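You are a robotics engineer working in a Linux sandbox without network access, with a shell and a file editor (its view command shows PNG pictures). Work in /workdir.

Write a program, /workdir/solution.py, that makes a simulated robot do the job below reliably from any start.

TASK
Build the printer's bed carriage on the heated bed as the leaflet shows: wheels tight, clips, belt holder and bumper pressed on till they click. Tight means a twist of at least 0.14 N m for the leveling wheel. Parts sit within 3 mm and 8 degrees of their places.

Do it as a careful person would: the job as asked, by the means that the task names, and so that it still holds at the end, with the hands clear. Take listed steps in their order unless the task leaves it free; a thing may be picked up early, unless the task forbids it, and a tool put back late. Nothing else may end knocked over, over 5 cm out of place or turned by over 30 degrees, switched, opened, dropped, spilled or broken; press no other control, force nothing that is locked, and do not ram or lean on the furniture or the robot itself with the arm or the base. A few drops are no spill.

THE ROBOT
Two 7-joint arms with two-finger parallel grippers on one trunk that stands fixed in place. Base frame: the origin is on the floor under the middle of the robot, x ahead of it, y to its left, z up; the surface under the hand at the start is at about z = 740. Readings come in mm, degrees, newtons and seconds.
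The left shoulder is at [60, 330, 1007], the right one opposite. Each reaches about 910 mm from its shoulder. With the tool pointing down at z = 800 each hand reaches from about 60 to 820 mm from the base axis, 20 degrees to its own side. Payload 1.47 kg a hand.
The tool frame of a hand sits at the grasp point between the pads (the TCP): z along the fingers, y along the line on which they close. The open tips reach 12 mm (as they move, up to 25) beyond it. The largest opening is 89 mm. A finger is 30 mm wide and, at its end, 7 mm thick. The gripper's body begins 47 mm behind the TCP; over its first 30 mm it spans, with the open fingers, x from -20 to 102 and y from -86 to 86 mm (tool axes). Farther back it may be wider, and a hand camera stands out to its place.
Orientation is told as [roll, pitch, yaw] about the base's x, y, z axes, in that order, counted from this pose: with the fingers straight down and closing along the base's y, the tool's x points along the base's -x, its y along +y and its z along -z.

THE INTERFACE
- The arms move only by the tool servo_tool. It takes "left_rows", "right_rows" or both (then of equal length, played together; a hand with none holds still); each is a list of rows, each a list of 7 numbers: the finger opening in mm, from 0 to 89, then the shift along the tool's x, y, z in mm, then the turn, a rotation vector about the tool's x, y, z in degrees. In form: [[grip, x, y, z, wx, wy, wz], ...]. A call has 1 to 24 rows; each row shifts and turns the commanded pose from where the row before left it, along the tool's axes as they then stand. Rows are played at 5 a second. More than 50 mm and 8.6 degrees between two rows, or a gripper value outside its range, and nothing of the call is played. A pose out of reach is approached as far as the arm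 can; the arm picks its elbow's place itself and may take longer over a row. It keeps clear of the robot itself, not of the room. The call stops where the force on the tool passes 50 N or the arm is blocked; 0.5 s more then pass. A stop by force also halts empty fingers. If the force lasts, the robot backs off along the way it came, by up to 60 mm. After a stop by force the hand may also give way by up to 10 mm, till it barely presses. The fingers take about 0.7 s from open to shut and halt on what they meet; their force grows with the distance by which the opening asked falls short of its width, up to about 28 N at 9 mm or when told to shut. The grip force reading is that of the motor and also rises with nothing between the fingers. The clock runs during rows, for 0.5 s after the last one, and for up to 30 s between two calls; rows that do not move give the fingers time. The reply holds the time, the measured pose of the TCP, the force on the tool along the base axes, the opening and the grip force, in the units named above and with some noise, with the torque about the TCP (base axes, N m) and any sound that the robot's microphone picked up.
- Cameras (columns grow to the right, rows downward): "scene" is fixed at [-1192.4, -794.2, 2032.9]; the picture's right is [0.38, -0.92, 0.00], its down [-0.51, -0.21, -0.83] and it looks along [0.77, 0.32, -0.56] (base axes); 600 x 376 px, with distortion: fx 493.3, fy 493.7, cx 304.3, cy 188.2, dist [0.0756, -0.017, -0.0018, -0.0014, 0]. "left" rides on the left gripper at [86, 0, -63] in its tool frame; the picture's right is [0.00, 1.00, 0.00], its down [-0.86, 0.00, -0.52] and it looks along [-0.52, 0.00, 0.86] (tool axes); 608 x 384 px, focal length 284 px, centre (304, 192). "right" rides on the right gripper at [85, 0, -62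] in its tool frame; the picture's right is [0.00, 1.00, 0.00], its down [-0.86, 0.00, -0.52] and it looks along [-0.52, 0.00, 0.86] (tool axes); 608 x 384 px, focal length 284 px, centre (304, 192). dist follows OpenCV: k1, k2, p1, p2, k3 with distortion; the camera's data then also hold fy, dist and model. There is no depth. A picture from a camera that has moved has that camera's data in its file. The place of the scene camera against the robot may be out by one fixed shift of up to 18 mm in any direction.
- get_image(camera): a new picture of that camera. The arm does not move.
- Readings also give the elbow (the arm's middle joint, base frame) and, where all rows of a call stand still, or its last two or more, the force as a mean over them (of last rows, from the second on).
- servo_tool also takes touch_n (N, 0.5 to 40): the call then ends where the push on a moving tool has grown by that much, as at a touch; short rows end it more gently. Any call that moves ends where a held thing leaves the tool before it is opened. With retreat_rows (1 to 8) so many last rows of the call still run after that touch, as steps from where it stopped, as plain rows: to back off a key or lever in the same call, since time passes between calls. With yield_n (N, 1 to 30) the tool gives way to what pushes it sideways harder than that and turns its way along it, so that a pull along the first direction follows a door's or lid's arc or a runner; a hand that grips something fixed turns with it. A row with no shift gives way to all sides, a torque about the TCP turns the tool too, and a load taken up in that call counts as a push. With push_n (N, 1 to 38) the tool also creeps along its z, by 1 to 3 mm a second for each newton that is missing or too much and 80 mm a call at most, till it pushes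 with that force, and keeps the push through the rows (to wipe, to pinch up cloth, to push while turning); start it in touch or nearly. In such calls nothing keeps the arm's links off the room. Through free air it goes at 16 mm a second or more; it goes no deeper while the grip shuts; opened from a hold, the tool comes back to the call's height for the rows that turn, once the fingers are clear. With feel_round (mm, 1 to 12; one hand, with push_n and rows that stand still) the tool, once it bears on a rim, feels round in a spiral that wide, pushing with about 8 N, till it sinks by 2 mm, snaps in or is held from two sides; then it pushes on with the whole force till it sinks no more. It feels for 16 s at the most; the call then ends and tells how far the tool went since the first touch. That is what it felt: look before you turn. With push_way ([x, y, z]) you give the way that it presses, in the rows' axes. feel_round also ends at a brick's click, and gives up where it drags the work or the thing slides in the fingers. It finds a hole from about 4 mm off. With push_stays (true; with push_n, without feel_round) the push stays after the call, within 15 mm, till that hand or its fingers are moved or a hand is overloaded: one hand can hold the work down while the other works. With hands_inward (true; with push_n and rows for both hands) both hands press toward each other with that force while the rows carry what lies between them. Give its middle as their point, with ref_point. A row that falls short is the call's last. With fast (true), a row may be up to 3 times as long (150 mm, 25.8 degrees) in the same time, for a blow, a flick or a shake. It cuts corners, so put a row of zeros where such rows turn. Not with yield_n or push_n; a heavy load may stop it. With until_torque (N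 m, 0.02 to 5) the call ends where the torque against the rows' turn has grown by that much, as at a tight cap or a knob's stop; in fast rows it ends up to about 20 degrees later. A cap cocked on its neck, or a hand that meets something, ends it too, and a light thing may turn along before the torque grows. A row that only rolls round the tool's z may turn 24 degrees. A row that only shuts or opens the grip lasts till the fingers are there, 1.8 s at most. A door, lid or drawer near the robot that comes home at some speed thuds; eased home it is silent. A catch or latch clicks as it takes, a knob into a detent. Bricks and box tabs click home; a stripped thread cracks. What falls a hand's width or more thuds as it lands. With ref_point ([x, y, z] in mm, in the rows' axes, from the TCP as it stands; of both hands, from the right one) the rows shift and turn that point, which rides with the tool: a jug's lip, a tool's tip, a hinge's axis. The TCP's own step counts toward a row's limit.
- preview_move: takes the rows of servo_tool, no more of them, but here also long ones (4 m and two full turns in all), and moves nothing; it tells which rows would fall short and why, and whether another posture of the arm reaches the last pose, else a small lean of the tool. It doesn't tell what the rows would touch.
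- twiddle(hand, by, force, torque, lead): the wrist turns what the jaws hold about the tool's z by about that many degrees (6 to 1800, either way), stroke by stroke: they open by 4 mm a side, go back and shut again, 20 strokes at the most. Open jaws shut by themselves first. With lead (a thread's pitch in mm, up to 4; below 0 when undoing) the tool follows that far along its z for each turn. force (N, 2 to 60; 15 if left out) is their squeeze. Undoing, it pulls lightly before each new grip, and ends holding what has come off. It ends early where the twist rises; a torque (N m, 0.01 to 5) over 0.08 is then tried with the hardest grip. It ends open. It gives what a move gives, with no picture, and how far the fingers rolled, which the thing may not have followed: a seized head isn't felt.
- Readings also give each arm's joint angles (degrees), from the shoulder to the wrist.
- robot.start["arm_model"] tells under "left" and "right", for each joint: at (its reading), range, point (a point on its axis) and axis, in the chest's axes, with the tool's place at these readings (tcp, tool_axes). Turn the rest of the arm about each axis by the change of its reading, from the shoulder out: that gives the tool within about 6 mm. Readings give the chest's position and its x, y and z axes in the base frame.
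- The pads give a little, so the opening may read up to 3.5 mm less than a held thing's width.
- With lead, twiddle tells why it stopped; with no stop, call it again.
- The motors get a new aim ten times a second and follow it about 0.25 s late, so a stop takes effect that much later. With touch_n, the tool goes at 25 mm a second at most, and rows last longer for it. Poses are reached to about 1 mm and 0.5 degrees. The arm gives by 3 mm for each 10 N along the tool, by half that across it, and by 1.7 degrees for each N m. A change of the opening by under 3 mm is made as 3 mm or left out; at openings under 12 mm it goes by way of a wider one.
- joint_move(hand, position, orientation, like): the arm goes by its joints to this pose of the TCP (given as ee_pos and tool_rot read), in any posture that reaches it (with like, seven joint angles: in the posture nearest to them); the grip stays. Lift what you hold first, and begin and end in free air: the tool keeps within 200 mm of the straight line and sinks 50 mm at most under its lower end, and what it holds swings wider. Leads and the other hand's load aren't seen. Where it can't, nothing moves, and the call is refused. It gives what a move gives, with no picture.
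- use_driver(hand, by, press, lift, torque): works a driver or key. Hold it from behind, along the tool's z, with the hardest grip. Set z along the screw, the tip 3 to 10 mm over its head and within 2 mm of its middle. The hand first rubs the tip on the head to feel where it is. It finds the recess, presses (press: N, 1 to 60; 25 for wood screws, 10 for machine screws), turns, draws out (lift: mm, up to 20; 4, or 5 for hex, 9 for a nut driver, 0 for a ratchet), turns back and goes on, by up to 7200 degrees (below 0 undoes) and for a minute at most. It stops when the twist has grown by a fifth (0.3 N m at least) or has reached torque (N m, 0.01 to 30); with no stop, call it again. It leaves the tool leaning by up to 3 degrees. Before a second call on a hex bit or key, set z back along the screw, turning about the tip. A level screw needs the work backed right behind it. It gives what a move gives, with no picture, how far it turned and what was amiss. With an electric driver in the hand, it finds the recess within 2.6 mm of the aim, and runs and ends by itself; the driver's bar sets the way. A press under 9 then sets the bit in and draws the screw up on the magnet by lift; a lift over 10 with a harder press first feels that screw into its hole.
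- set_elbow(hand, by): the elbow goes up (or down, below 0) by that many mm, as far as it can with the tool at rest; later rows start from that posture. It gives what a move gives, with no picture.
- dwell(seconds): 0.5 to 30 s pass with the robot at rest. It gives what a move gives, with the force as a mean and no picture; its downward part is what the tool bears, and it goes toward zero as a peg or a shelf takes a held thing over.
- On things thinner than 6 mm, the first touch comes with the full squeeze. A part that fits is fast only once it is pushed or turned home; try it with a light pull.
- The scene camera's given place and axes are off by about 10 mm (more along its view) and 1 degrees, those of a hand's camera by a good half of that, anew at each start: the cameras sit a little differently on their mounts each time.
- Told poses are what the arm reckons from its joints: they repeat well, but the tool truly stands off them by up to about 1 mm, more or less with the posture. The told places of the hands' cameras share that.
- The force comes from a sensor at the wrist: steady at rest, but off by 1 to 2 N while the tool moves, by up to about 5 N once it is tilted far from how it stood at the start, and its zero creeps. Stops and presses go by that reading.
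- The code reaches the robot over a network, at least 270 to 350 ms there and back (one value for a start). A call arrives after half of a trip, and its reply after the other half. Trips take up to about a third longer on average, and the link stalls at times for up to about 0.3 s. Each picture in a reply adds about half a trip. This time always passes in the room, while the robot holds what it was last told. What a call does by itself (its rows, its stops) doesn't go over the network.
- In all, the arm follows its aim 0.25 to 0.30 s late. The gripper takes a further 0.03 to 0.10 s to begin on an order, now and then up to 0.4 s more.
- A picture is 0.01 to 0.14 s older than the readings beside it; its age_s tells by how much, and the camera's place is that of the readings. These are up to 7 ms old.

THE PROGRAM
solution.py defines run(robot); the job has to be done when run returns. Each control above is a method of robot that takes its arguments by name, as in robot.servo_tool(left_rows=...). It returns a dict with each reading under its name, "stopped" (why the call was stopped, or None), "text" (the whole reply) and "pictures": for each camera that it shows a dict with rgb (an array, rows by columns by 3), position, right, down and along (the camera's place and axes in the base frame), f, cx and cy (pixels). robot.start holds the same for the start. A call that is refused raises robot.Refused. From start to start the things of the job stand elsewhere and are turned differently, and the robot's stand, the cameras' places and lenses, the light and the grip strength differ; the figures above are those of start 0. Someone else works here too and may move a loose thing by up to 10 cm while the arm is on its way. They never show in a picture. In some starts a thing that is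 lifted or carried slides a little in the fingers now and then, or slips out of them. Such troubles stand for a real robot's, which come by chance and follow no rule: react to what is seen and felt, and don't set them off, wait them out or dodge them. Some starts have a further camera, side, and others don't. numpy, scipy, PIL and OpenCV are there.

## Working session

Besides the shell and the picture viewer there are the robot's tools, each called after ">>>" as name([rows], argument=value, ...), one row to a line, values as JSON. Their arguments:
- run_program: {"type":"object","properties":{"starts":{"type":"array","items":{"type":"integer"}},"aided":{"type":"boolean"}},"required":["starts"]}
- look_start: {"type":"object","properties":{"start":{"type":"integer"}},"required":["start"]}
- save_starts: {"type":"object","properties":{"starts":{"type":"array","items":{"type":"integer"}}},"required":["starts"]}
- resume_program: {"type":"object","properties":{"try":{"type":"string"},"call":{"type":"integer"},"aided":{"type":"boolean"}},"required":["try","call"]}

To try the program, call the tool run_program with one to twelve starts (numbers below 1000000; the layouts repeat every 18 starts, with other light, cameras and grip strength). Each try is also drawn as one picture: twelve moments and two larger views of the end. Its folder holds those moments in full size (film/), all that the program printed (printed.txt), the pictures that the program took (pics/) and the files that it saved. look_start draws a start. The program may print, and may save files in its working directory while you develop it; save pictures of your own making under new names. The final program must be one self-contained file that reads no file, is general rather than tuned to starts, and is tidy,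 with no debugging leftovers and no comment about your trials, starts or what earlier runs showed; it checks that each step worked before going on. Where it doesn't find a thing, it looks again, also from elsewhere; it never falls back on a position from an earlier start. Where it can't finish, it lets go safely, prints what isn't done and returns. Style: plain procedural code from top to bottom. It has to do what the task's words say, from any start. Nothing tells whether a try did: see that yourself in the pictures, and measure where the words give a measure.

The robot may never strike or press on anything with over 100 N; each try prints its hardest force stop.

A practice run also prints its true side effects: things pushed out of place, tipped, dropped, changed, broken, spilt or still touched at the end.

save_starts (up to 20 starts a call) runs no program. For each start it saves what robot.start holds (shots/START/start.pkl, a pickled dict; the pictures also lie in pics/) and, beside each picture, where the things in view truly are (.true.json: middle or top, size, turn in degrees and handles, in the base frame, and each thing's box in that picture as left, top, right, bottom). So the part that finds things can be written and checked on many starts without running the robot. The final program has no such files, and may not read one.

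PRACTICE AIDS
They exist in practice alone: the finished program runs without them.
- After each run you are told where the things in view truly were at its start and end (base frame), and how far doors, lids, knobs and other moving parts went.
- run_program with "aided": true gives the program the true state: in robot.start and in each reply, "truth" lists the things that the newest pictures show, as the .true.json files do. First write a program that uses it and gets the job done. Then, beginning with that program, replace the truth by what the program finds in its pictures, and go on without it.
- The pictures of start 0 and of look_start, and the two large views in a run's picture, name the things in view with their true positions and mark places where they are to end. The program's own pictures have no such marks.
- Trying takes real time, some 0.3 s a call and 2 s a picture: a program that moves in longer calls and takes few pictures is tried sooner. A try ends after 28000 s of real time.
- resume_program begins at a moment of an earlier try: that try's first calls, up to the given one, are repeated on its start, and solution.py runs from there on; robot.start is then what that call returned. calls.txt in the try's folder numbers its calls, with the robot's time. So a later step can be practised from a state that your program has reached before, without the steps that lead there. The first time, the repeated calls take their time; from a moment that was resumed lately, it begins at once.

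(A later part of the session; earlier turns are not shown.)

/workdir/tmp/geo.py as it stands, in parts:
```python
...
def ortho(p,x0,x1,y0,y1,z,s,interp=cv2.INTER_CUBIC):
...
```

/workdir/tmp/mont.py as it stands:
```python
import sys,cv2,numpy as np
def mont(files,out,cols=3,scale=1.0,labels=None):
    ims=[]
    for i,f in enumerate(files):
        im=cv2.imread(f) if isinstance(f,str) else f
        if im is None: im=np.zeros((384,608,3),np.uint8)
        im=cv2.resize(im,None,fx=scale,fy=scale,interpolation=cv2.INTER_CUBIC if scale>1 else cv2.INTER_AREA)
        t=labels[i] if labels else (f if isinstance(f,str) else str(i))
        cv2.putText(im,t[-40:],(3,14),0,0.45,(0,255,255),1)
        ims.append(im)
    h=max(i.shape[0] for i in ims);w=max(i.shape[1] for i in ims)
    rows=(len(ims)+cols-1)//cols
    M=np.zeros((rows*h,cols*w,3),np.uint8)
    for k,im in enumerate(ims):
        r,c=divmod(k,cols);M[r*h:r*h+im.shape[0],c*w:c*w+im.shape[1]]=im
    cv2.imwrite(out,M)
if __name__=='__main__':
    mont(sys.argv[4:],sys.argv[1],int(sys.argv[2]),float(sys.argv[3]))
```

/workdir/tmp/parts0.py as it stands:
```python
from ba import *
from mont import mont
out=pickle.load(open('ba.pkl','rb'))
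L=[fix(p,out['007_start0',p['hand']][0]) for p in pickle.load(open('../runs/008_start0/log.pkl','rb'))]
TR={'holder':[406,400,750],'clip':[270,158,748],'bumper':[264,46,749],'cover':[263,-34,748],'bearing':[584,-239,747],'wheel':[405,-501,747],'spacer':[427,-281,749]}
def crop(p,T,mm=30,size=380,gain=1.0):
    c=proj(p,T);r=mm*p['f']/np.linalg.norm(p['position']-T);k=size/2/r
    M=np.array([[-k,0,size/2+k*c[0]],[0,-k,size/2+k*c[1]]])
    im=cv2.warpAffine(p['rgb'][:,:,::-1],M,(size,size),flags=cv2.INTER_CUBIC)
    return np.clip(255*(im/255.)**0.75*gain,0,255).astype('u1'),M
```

View /workdir/tmp/a.png

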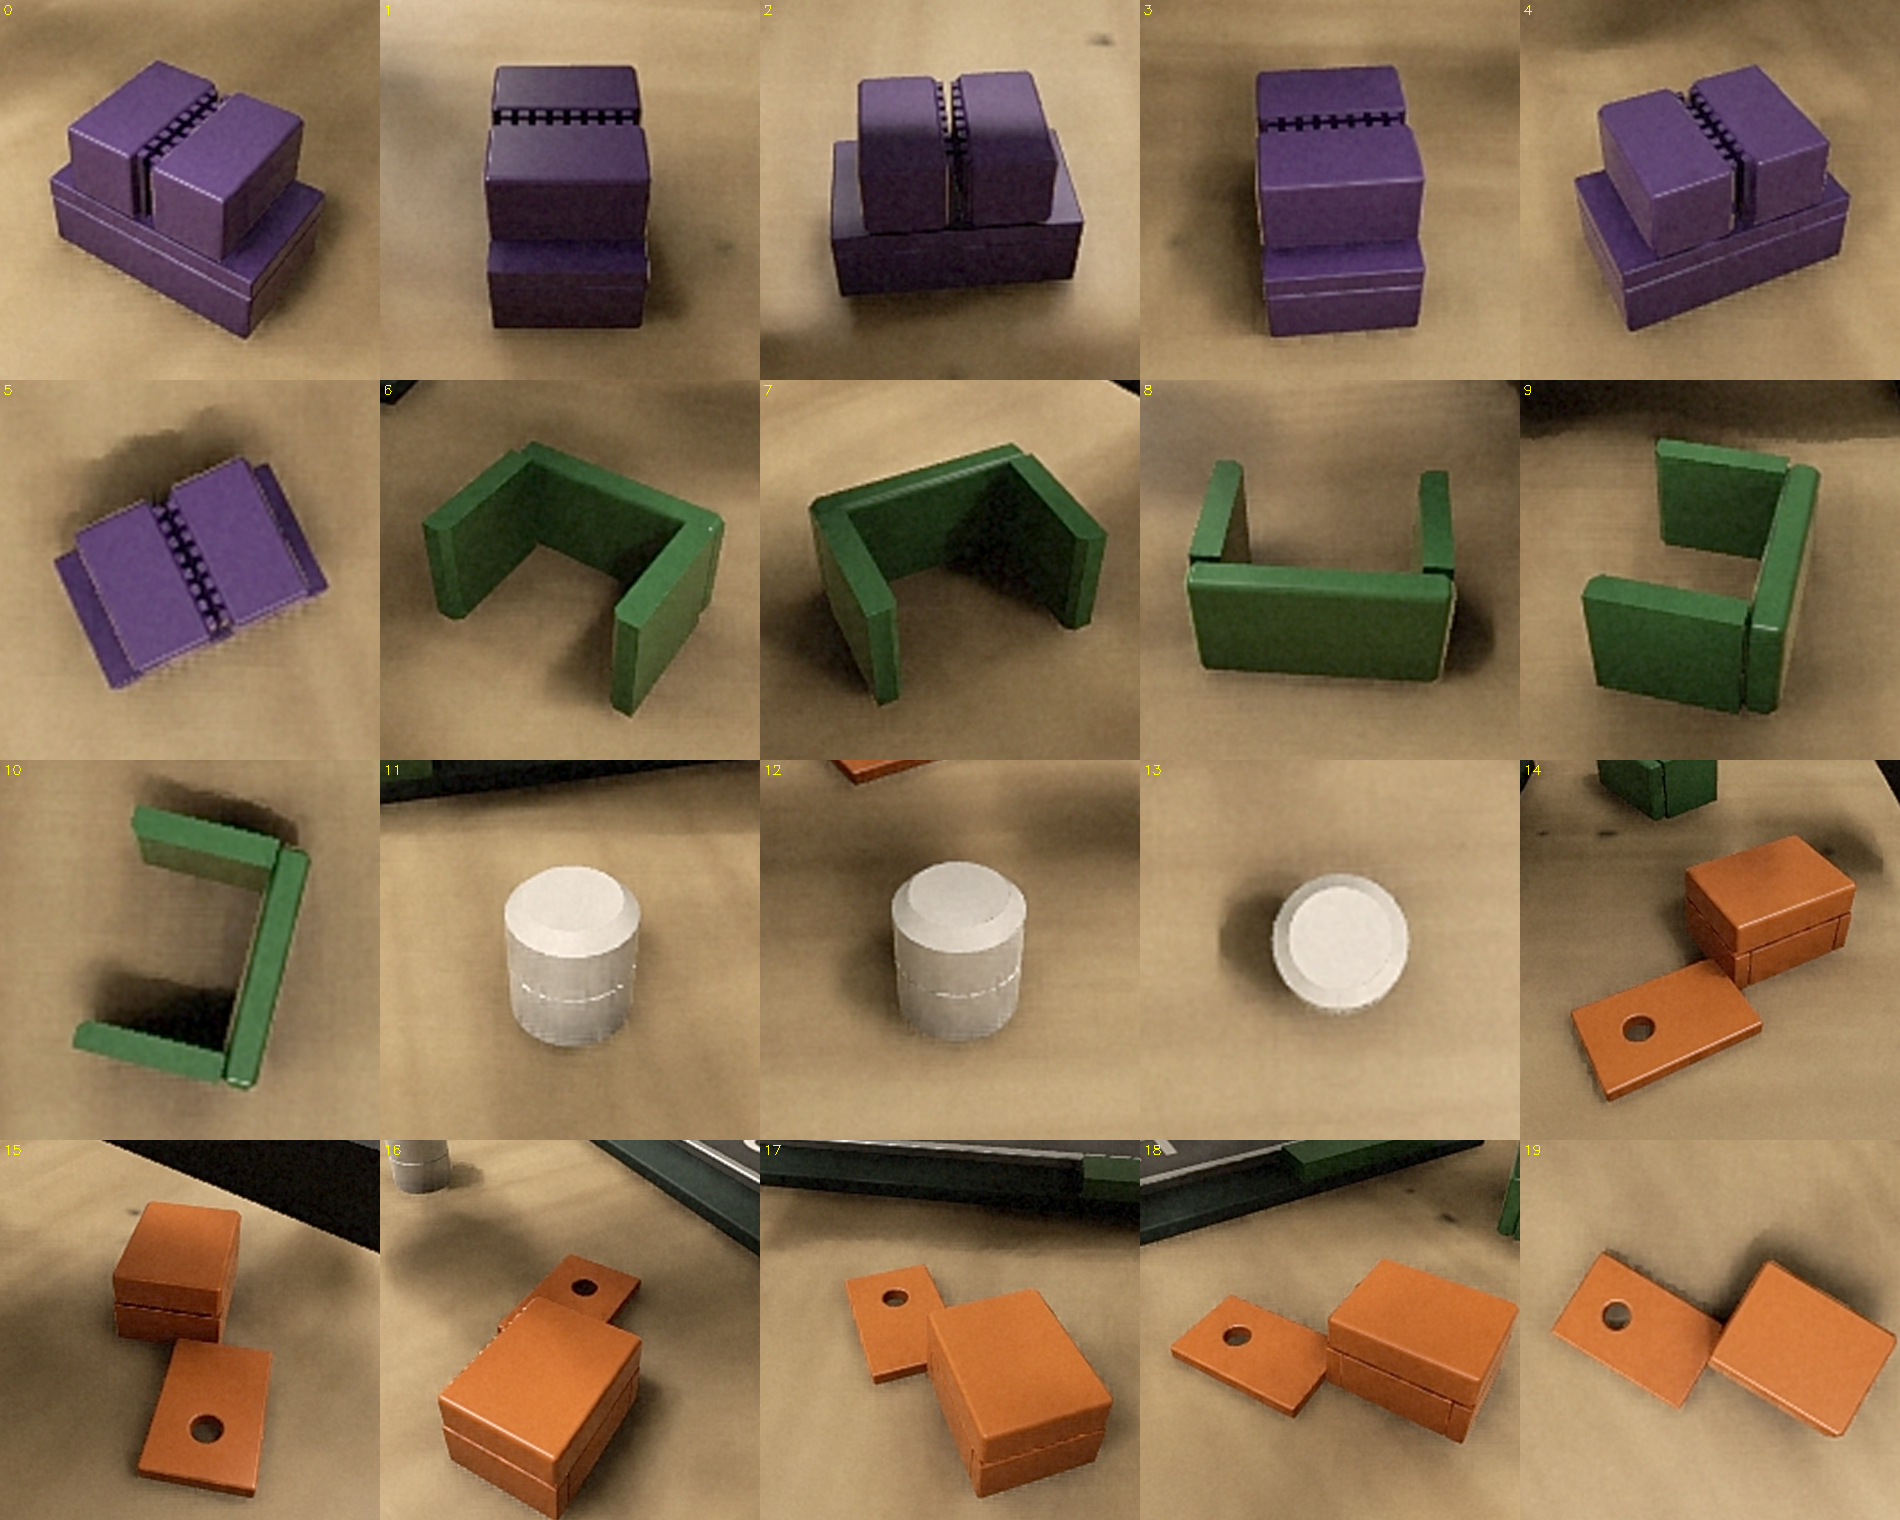

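```bash
cd /workdir/tmp; python3 - <<'E'
from parts0 import *
ims=[];lab=[]
for i,p in enumerate(L):
    if p['tag'] in ('bearing','wheel','spacer'):
        ims.append(crop(p,np.array(TR[p['tag']],float),26 if p['tag']=='wheel' else 18)[0]);lab.append(str(i))
mont(ims,'a.png',5,1,lab)
ims=[];lab=[]
for i in (20,21,23,24,28,33,34,37,39):
    ims.append(np.clip(255*(L[i]['rgb'][::-1,::-1,::-1]/255.)**0.75,0,255).astype('u1').copy());lab.append(str(i))
mont(ims,'b.png',3,1,lab)
print([(i,[(t['centre'],t['yaw']) for t in p['truth'] if 'plate' in t['name']]) for i,p in enumerate(L) if i%3==0 and i<41])
def pt(tag,mm,*obs):
    o=[]
    for i,u,v in obs:
        M=crop(L[i],np.array(TR[tag],float),mm)[1];q=cv2.invertAffineTransform(M)@[u%380,v%380,1];o.append((L[i],*q))
    return tri(o)
def loc(tag,yaw,X): return np.round(Rot.from_euler('z',-yaw,degrees=True).apply(X-np.array(TR[tag][:2]+[740.])),1)
def pz(tag,mm,yaw,i,z,*uv):
    M=crop(L[i],np.array(TR[tag],float),mm)[1]
    return [loc(tag,yaw,onz(L[i],*(cv2.invertAffineTransform(M)@[u%380,v%380,1]),740+z))[:2].tolist() for u,v in uv]
print('cover tab',loc('cover',-152,pt('cover',34,(14,1638,1026),(15,206,1428),(17,895,1297),(19,1616,1315))))
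print(pz('cover',34,-152,19,3,(1605,1251),(1552,1332),(1678,1408)))
print(pz('cover',34,-152,19,16,(1771,1260),(1708,1358),(1838,1438),(1899,1338)))
print('holder top',pz('holder',24,97,5,20,(76,535),(152,500),(212,636),(137,673),(170,490),(244,456),(311,598),(232,628)))
print('holder base',pz('holder',24,97,5,10,(54,561),(111,689),(329,589),(269,464)))
print('holder z',loc('holder',97,pt('holder',24,(0,252,283),(2,832,228))),loc('holder',97,pt('holder',24,(0,252,283),(1,490,268))),loc('holder',97,pt('holder',24,(0,252,283),(1,645,268))))
print('clip',pz('clip',24,-13,10,16,(136,807),(133,830),(280,840),(310,852),(250,1090),(225,1082),(74,1045),(84,1021),(226,1055)))
E
```

```text
[(0, [([410.0, 240.0, 770.0], -92.0)]), (3, [([410.0, 240.0, 770.0], -92.0)]), (6, [([411.0, 238.0, 781.0], -93.0)]), (9, [([397.0, 246.0, 775.0], -87.0)]), (12, [([394.0, 246.0, 770.0], -87.0)]), (15, [([394.0, 246.0, 770.0], -87.0)]), (18, [([394.0, 246.0, 770.0], -87.0)]), (21, [([394.0, 246.0, 770.0], -87.0)]), (24, [([394.0, 246.0, 770.0], -87.0)]), (27, [([394.0, 246.0, 770.0], -87.0)]), (30, [([394.0, 246.0, 770.0], -87.0)]), (33, [([394.0, 246.0, 770.0], -87.0)]), (36, [([394.0, 246.0, 770.0], -87.0)]), (39, [([394.0, 246.0, 770.0], -87.0)])]
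cover tab [-16.8  -6.2   3.6]
[[-25.1, 3.0], [-25.3, -15.1], [2.1, -14.9]]
[[3.2, 14.8], [2.7, -4.9], [27.8, -5.0], [28.2, 14.5]]
holder top [[10.8, -8.0], [1.1, -8.0], [1.5, 9.2], [11.0, 9.4], [-1.3, -8.2], [-10.8, -8.2], [-10.6, 10.1], [-0.9, 9.3]]
holder base [[15.1, -8.3], [15.2, 9.4], [-14.8, 9.6], [-15.0, -8.1]]
holder z [-13.7   2.6   2.6] [-14.3   9.2  11.3] [-4.2 -8.2 -6.5]
clip [[14.2, 10.2], [11.4, 9.8], [14.5, -7.4], [14.0, -11.2], [-15.0, -11.1], [-14.8, -8.0], [-15.0, 10.0], [-12.0, 9.6], [-11.8, -7.4]]
```

View /workdir/tmp/a.png

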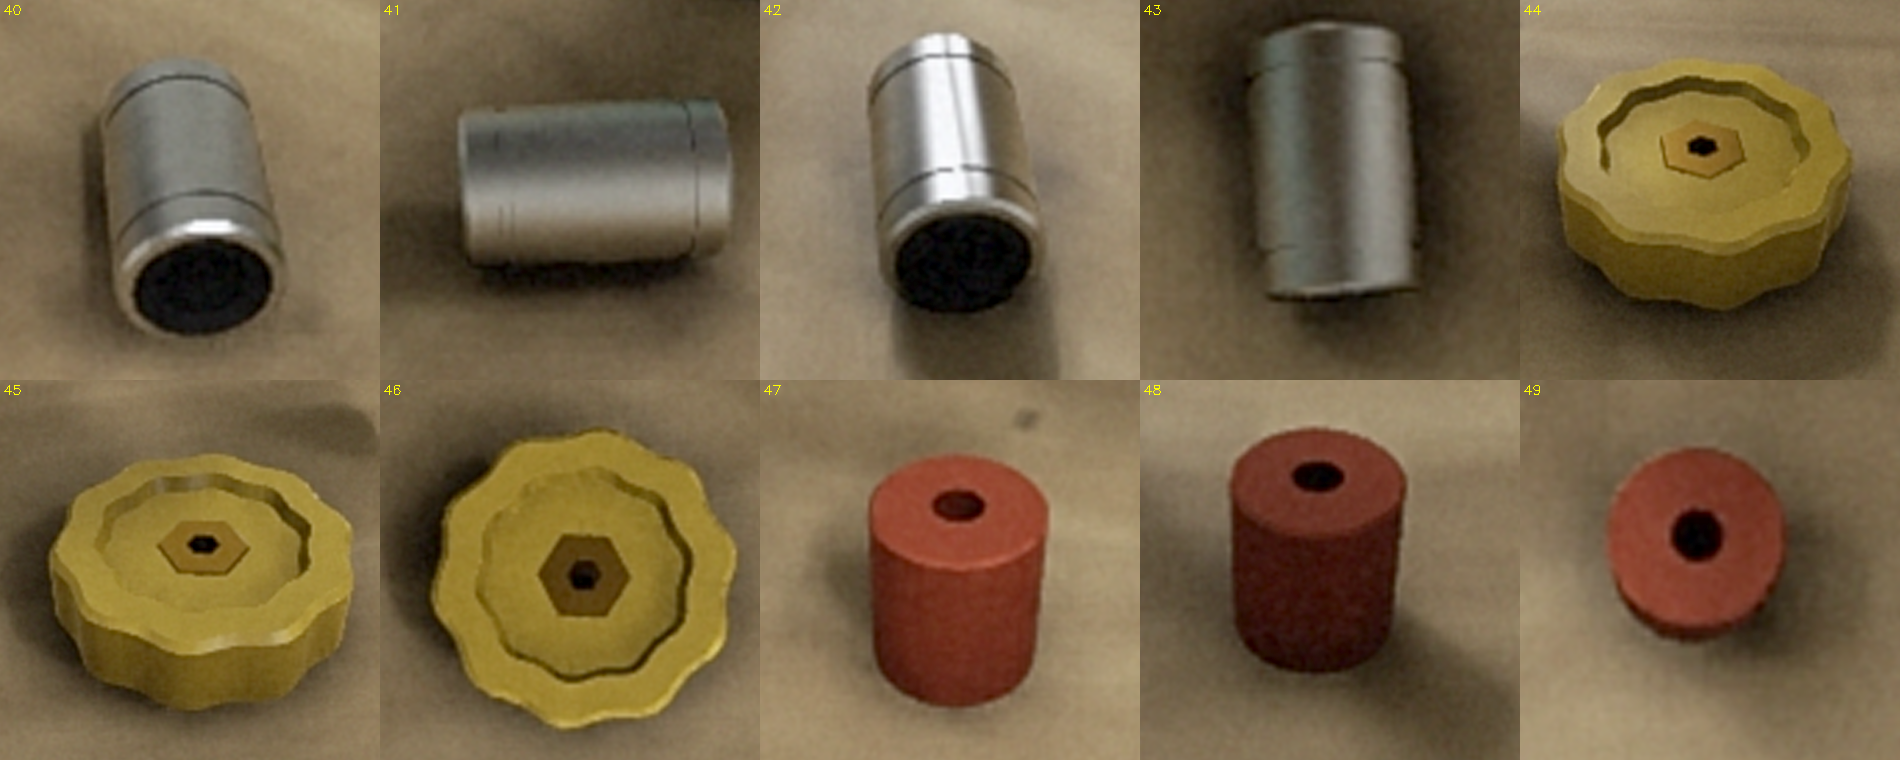

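View /workdir/tmp/b.png

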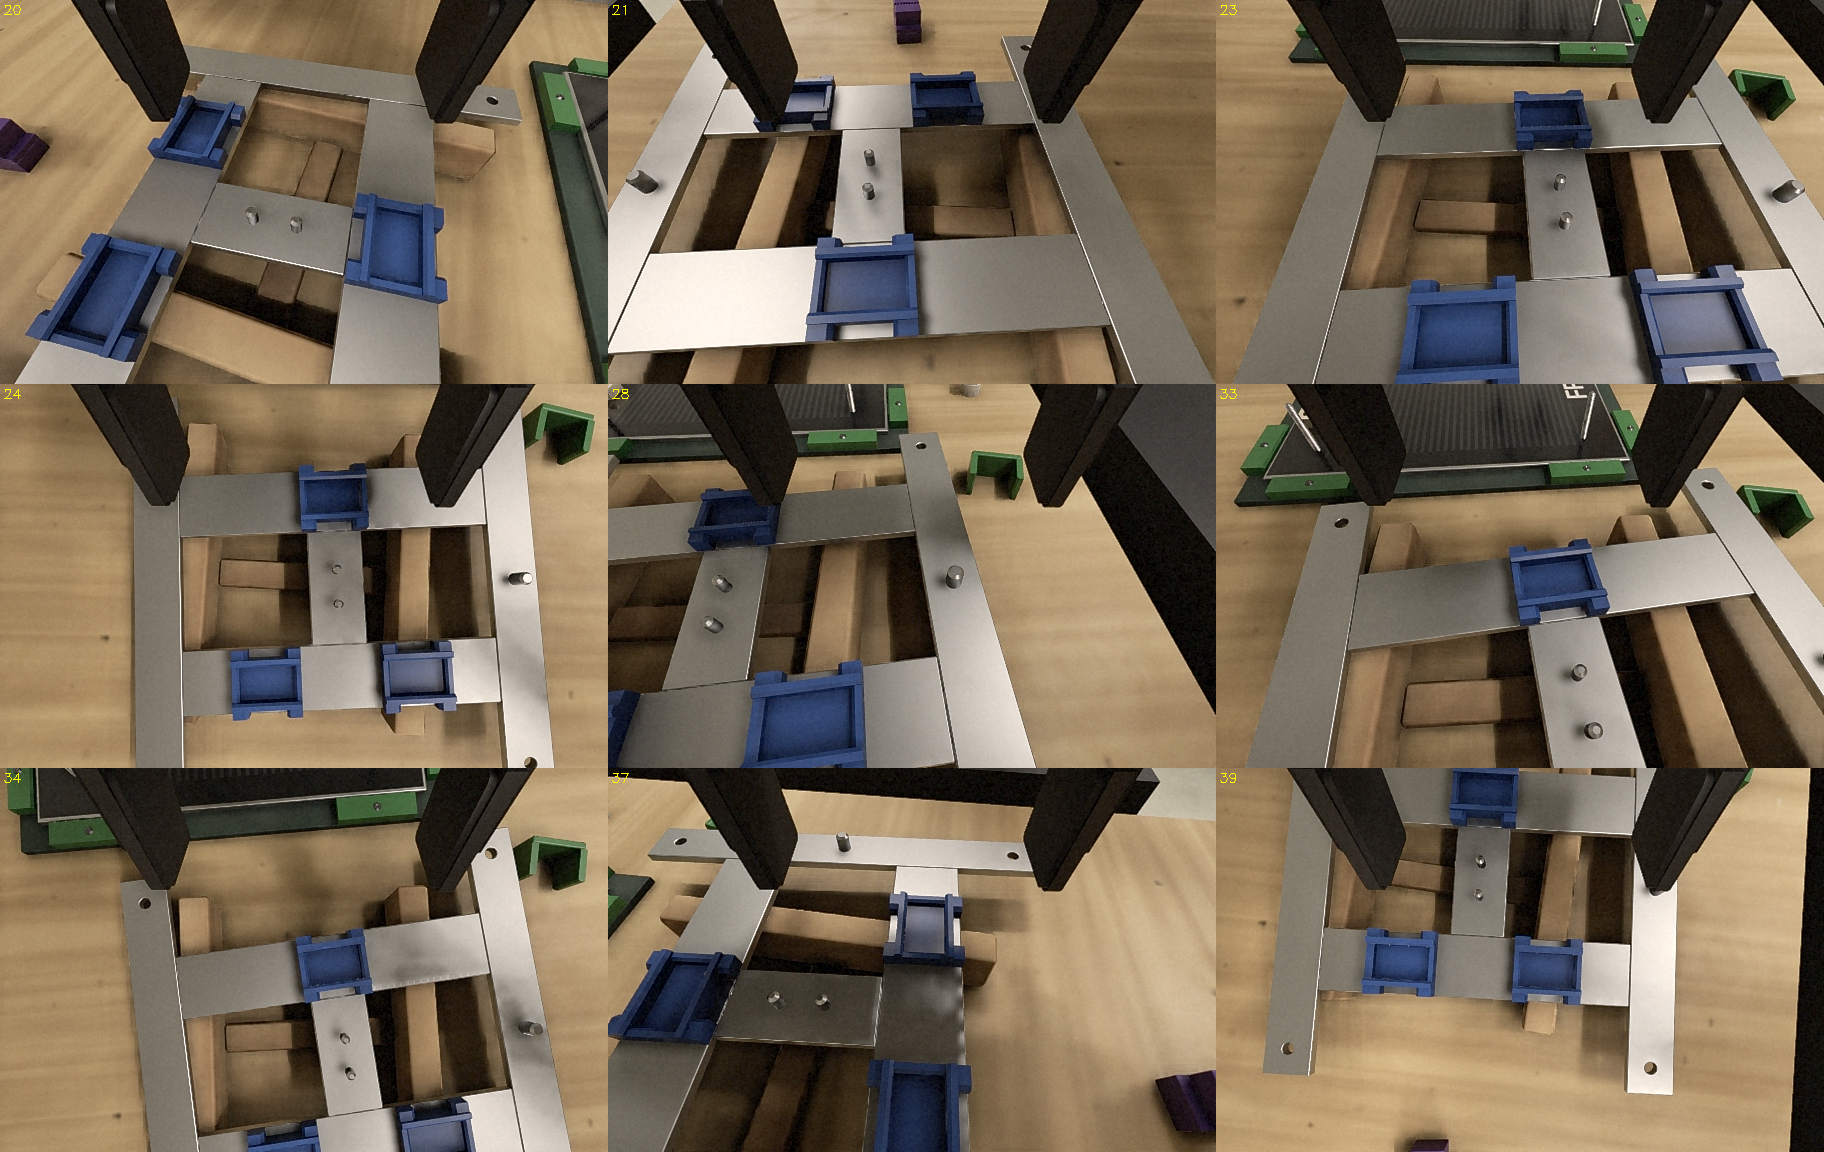

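```bash
cd /workdir/tmp; cat >> parts0.py <<'E'
def rect(p,O,yaw,z,x0,x1,y0,y1,s,grid=10):
    R=Rot.from_euler('z',yaw,degrees=True).as_matrix()
    q=dict(p);q['position']=R.T@(p['position']-np.array([O[0],O[1],0.]))
    for k in ('right','down','along'): q[k]=R.T@p[k]
    o=ortho(q,x0,x1,y0,y1,z,s)[:,:,::-1]
    o=np.clip(255*(o/255.)**0.7,0,255).astype('u1').copy()
    for x in np.arange(np.ceil(x0/grid)*grid,x1,grid):
        cv2.putText(o,'%d'%x,(0,int((x1-x)*s)+4),0,0.35,(0,255,255),1)
        for y in np.arange(np.ceil(y0/grid)*grid,y1,grid):
            cv2.circle(o,(int((y1-y)*s),int((x1-x)*s)),1,(0,0,255),-1)
    for y in np.arange(np.ceil(y0/grid)*grid,y1,grid): cv2.putText(o,'%d'%y,(int((y1-y)*s)-8,o.shape[0]-3),0,0.35,(0,255,255),1)
    return o
E
python3 - <<'E'
from parts0 import *
def T(*obs):
    X=tri([(L[i],607-u%608,383-v%384) for i,u,v in obs]);return np.round(Rot.from_euler('z',-3,degrees=True).apply(X-[394,246,0]),1)
print('hole FR',T((28,921,446),(33,1707,484),(34,491,853),(37,1013,856)) ,T((28,921,446),(33,1707,484),(34,491,853)))
print('hole RR',T((33,1341,523),(34,145,903),(20,492,100)))
print('front pin top',T((28,955,572),(24,527,578),(34,536,1027),(37,842,835)))
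print('mid pins top',T((28,719,580),(33,1579,670),(34,345,1037),(37,773,997)),T((28,711,623),(33,1594,730),(34,351,1074),(37,822,999)))
a=rect(L[34],(394,246),3,768,-105,105,-105,105,4.2)
b=rect(L[39],(394,246),3,768,-105,105,-105,105,4.2)
c=[rect(L[i],(394,246),3,z,x-22,x+22,y-22,y+22,10,5) for i,x,y,z in ((34,0,-42,774),(39,-36,42,774),(21,0,-42,774),(23,36,42,774))]
cv2.imwrite('a.png',np.vstack([np.hstack([a,b])[:,:1760],np.hstack(c)]))
E
```

```text
hole FR [-25.   -2.7 839.9] [-85.2 -85.8 767.8]
hole RR [ 84.9 -83.7 768.5]
front pin top [-86.3  -0.8 775.1]
mid pins top [-6.00e-01 -8.30e+00  7.73e+02] [ -1.    8.3 772.5]
```

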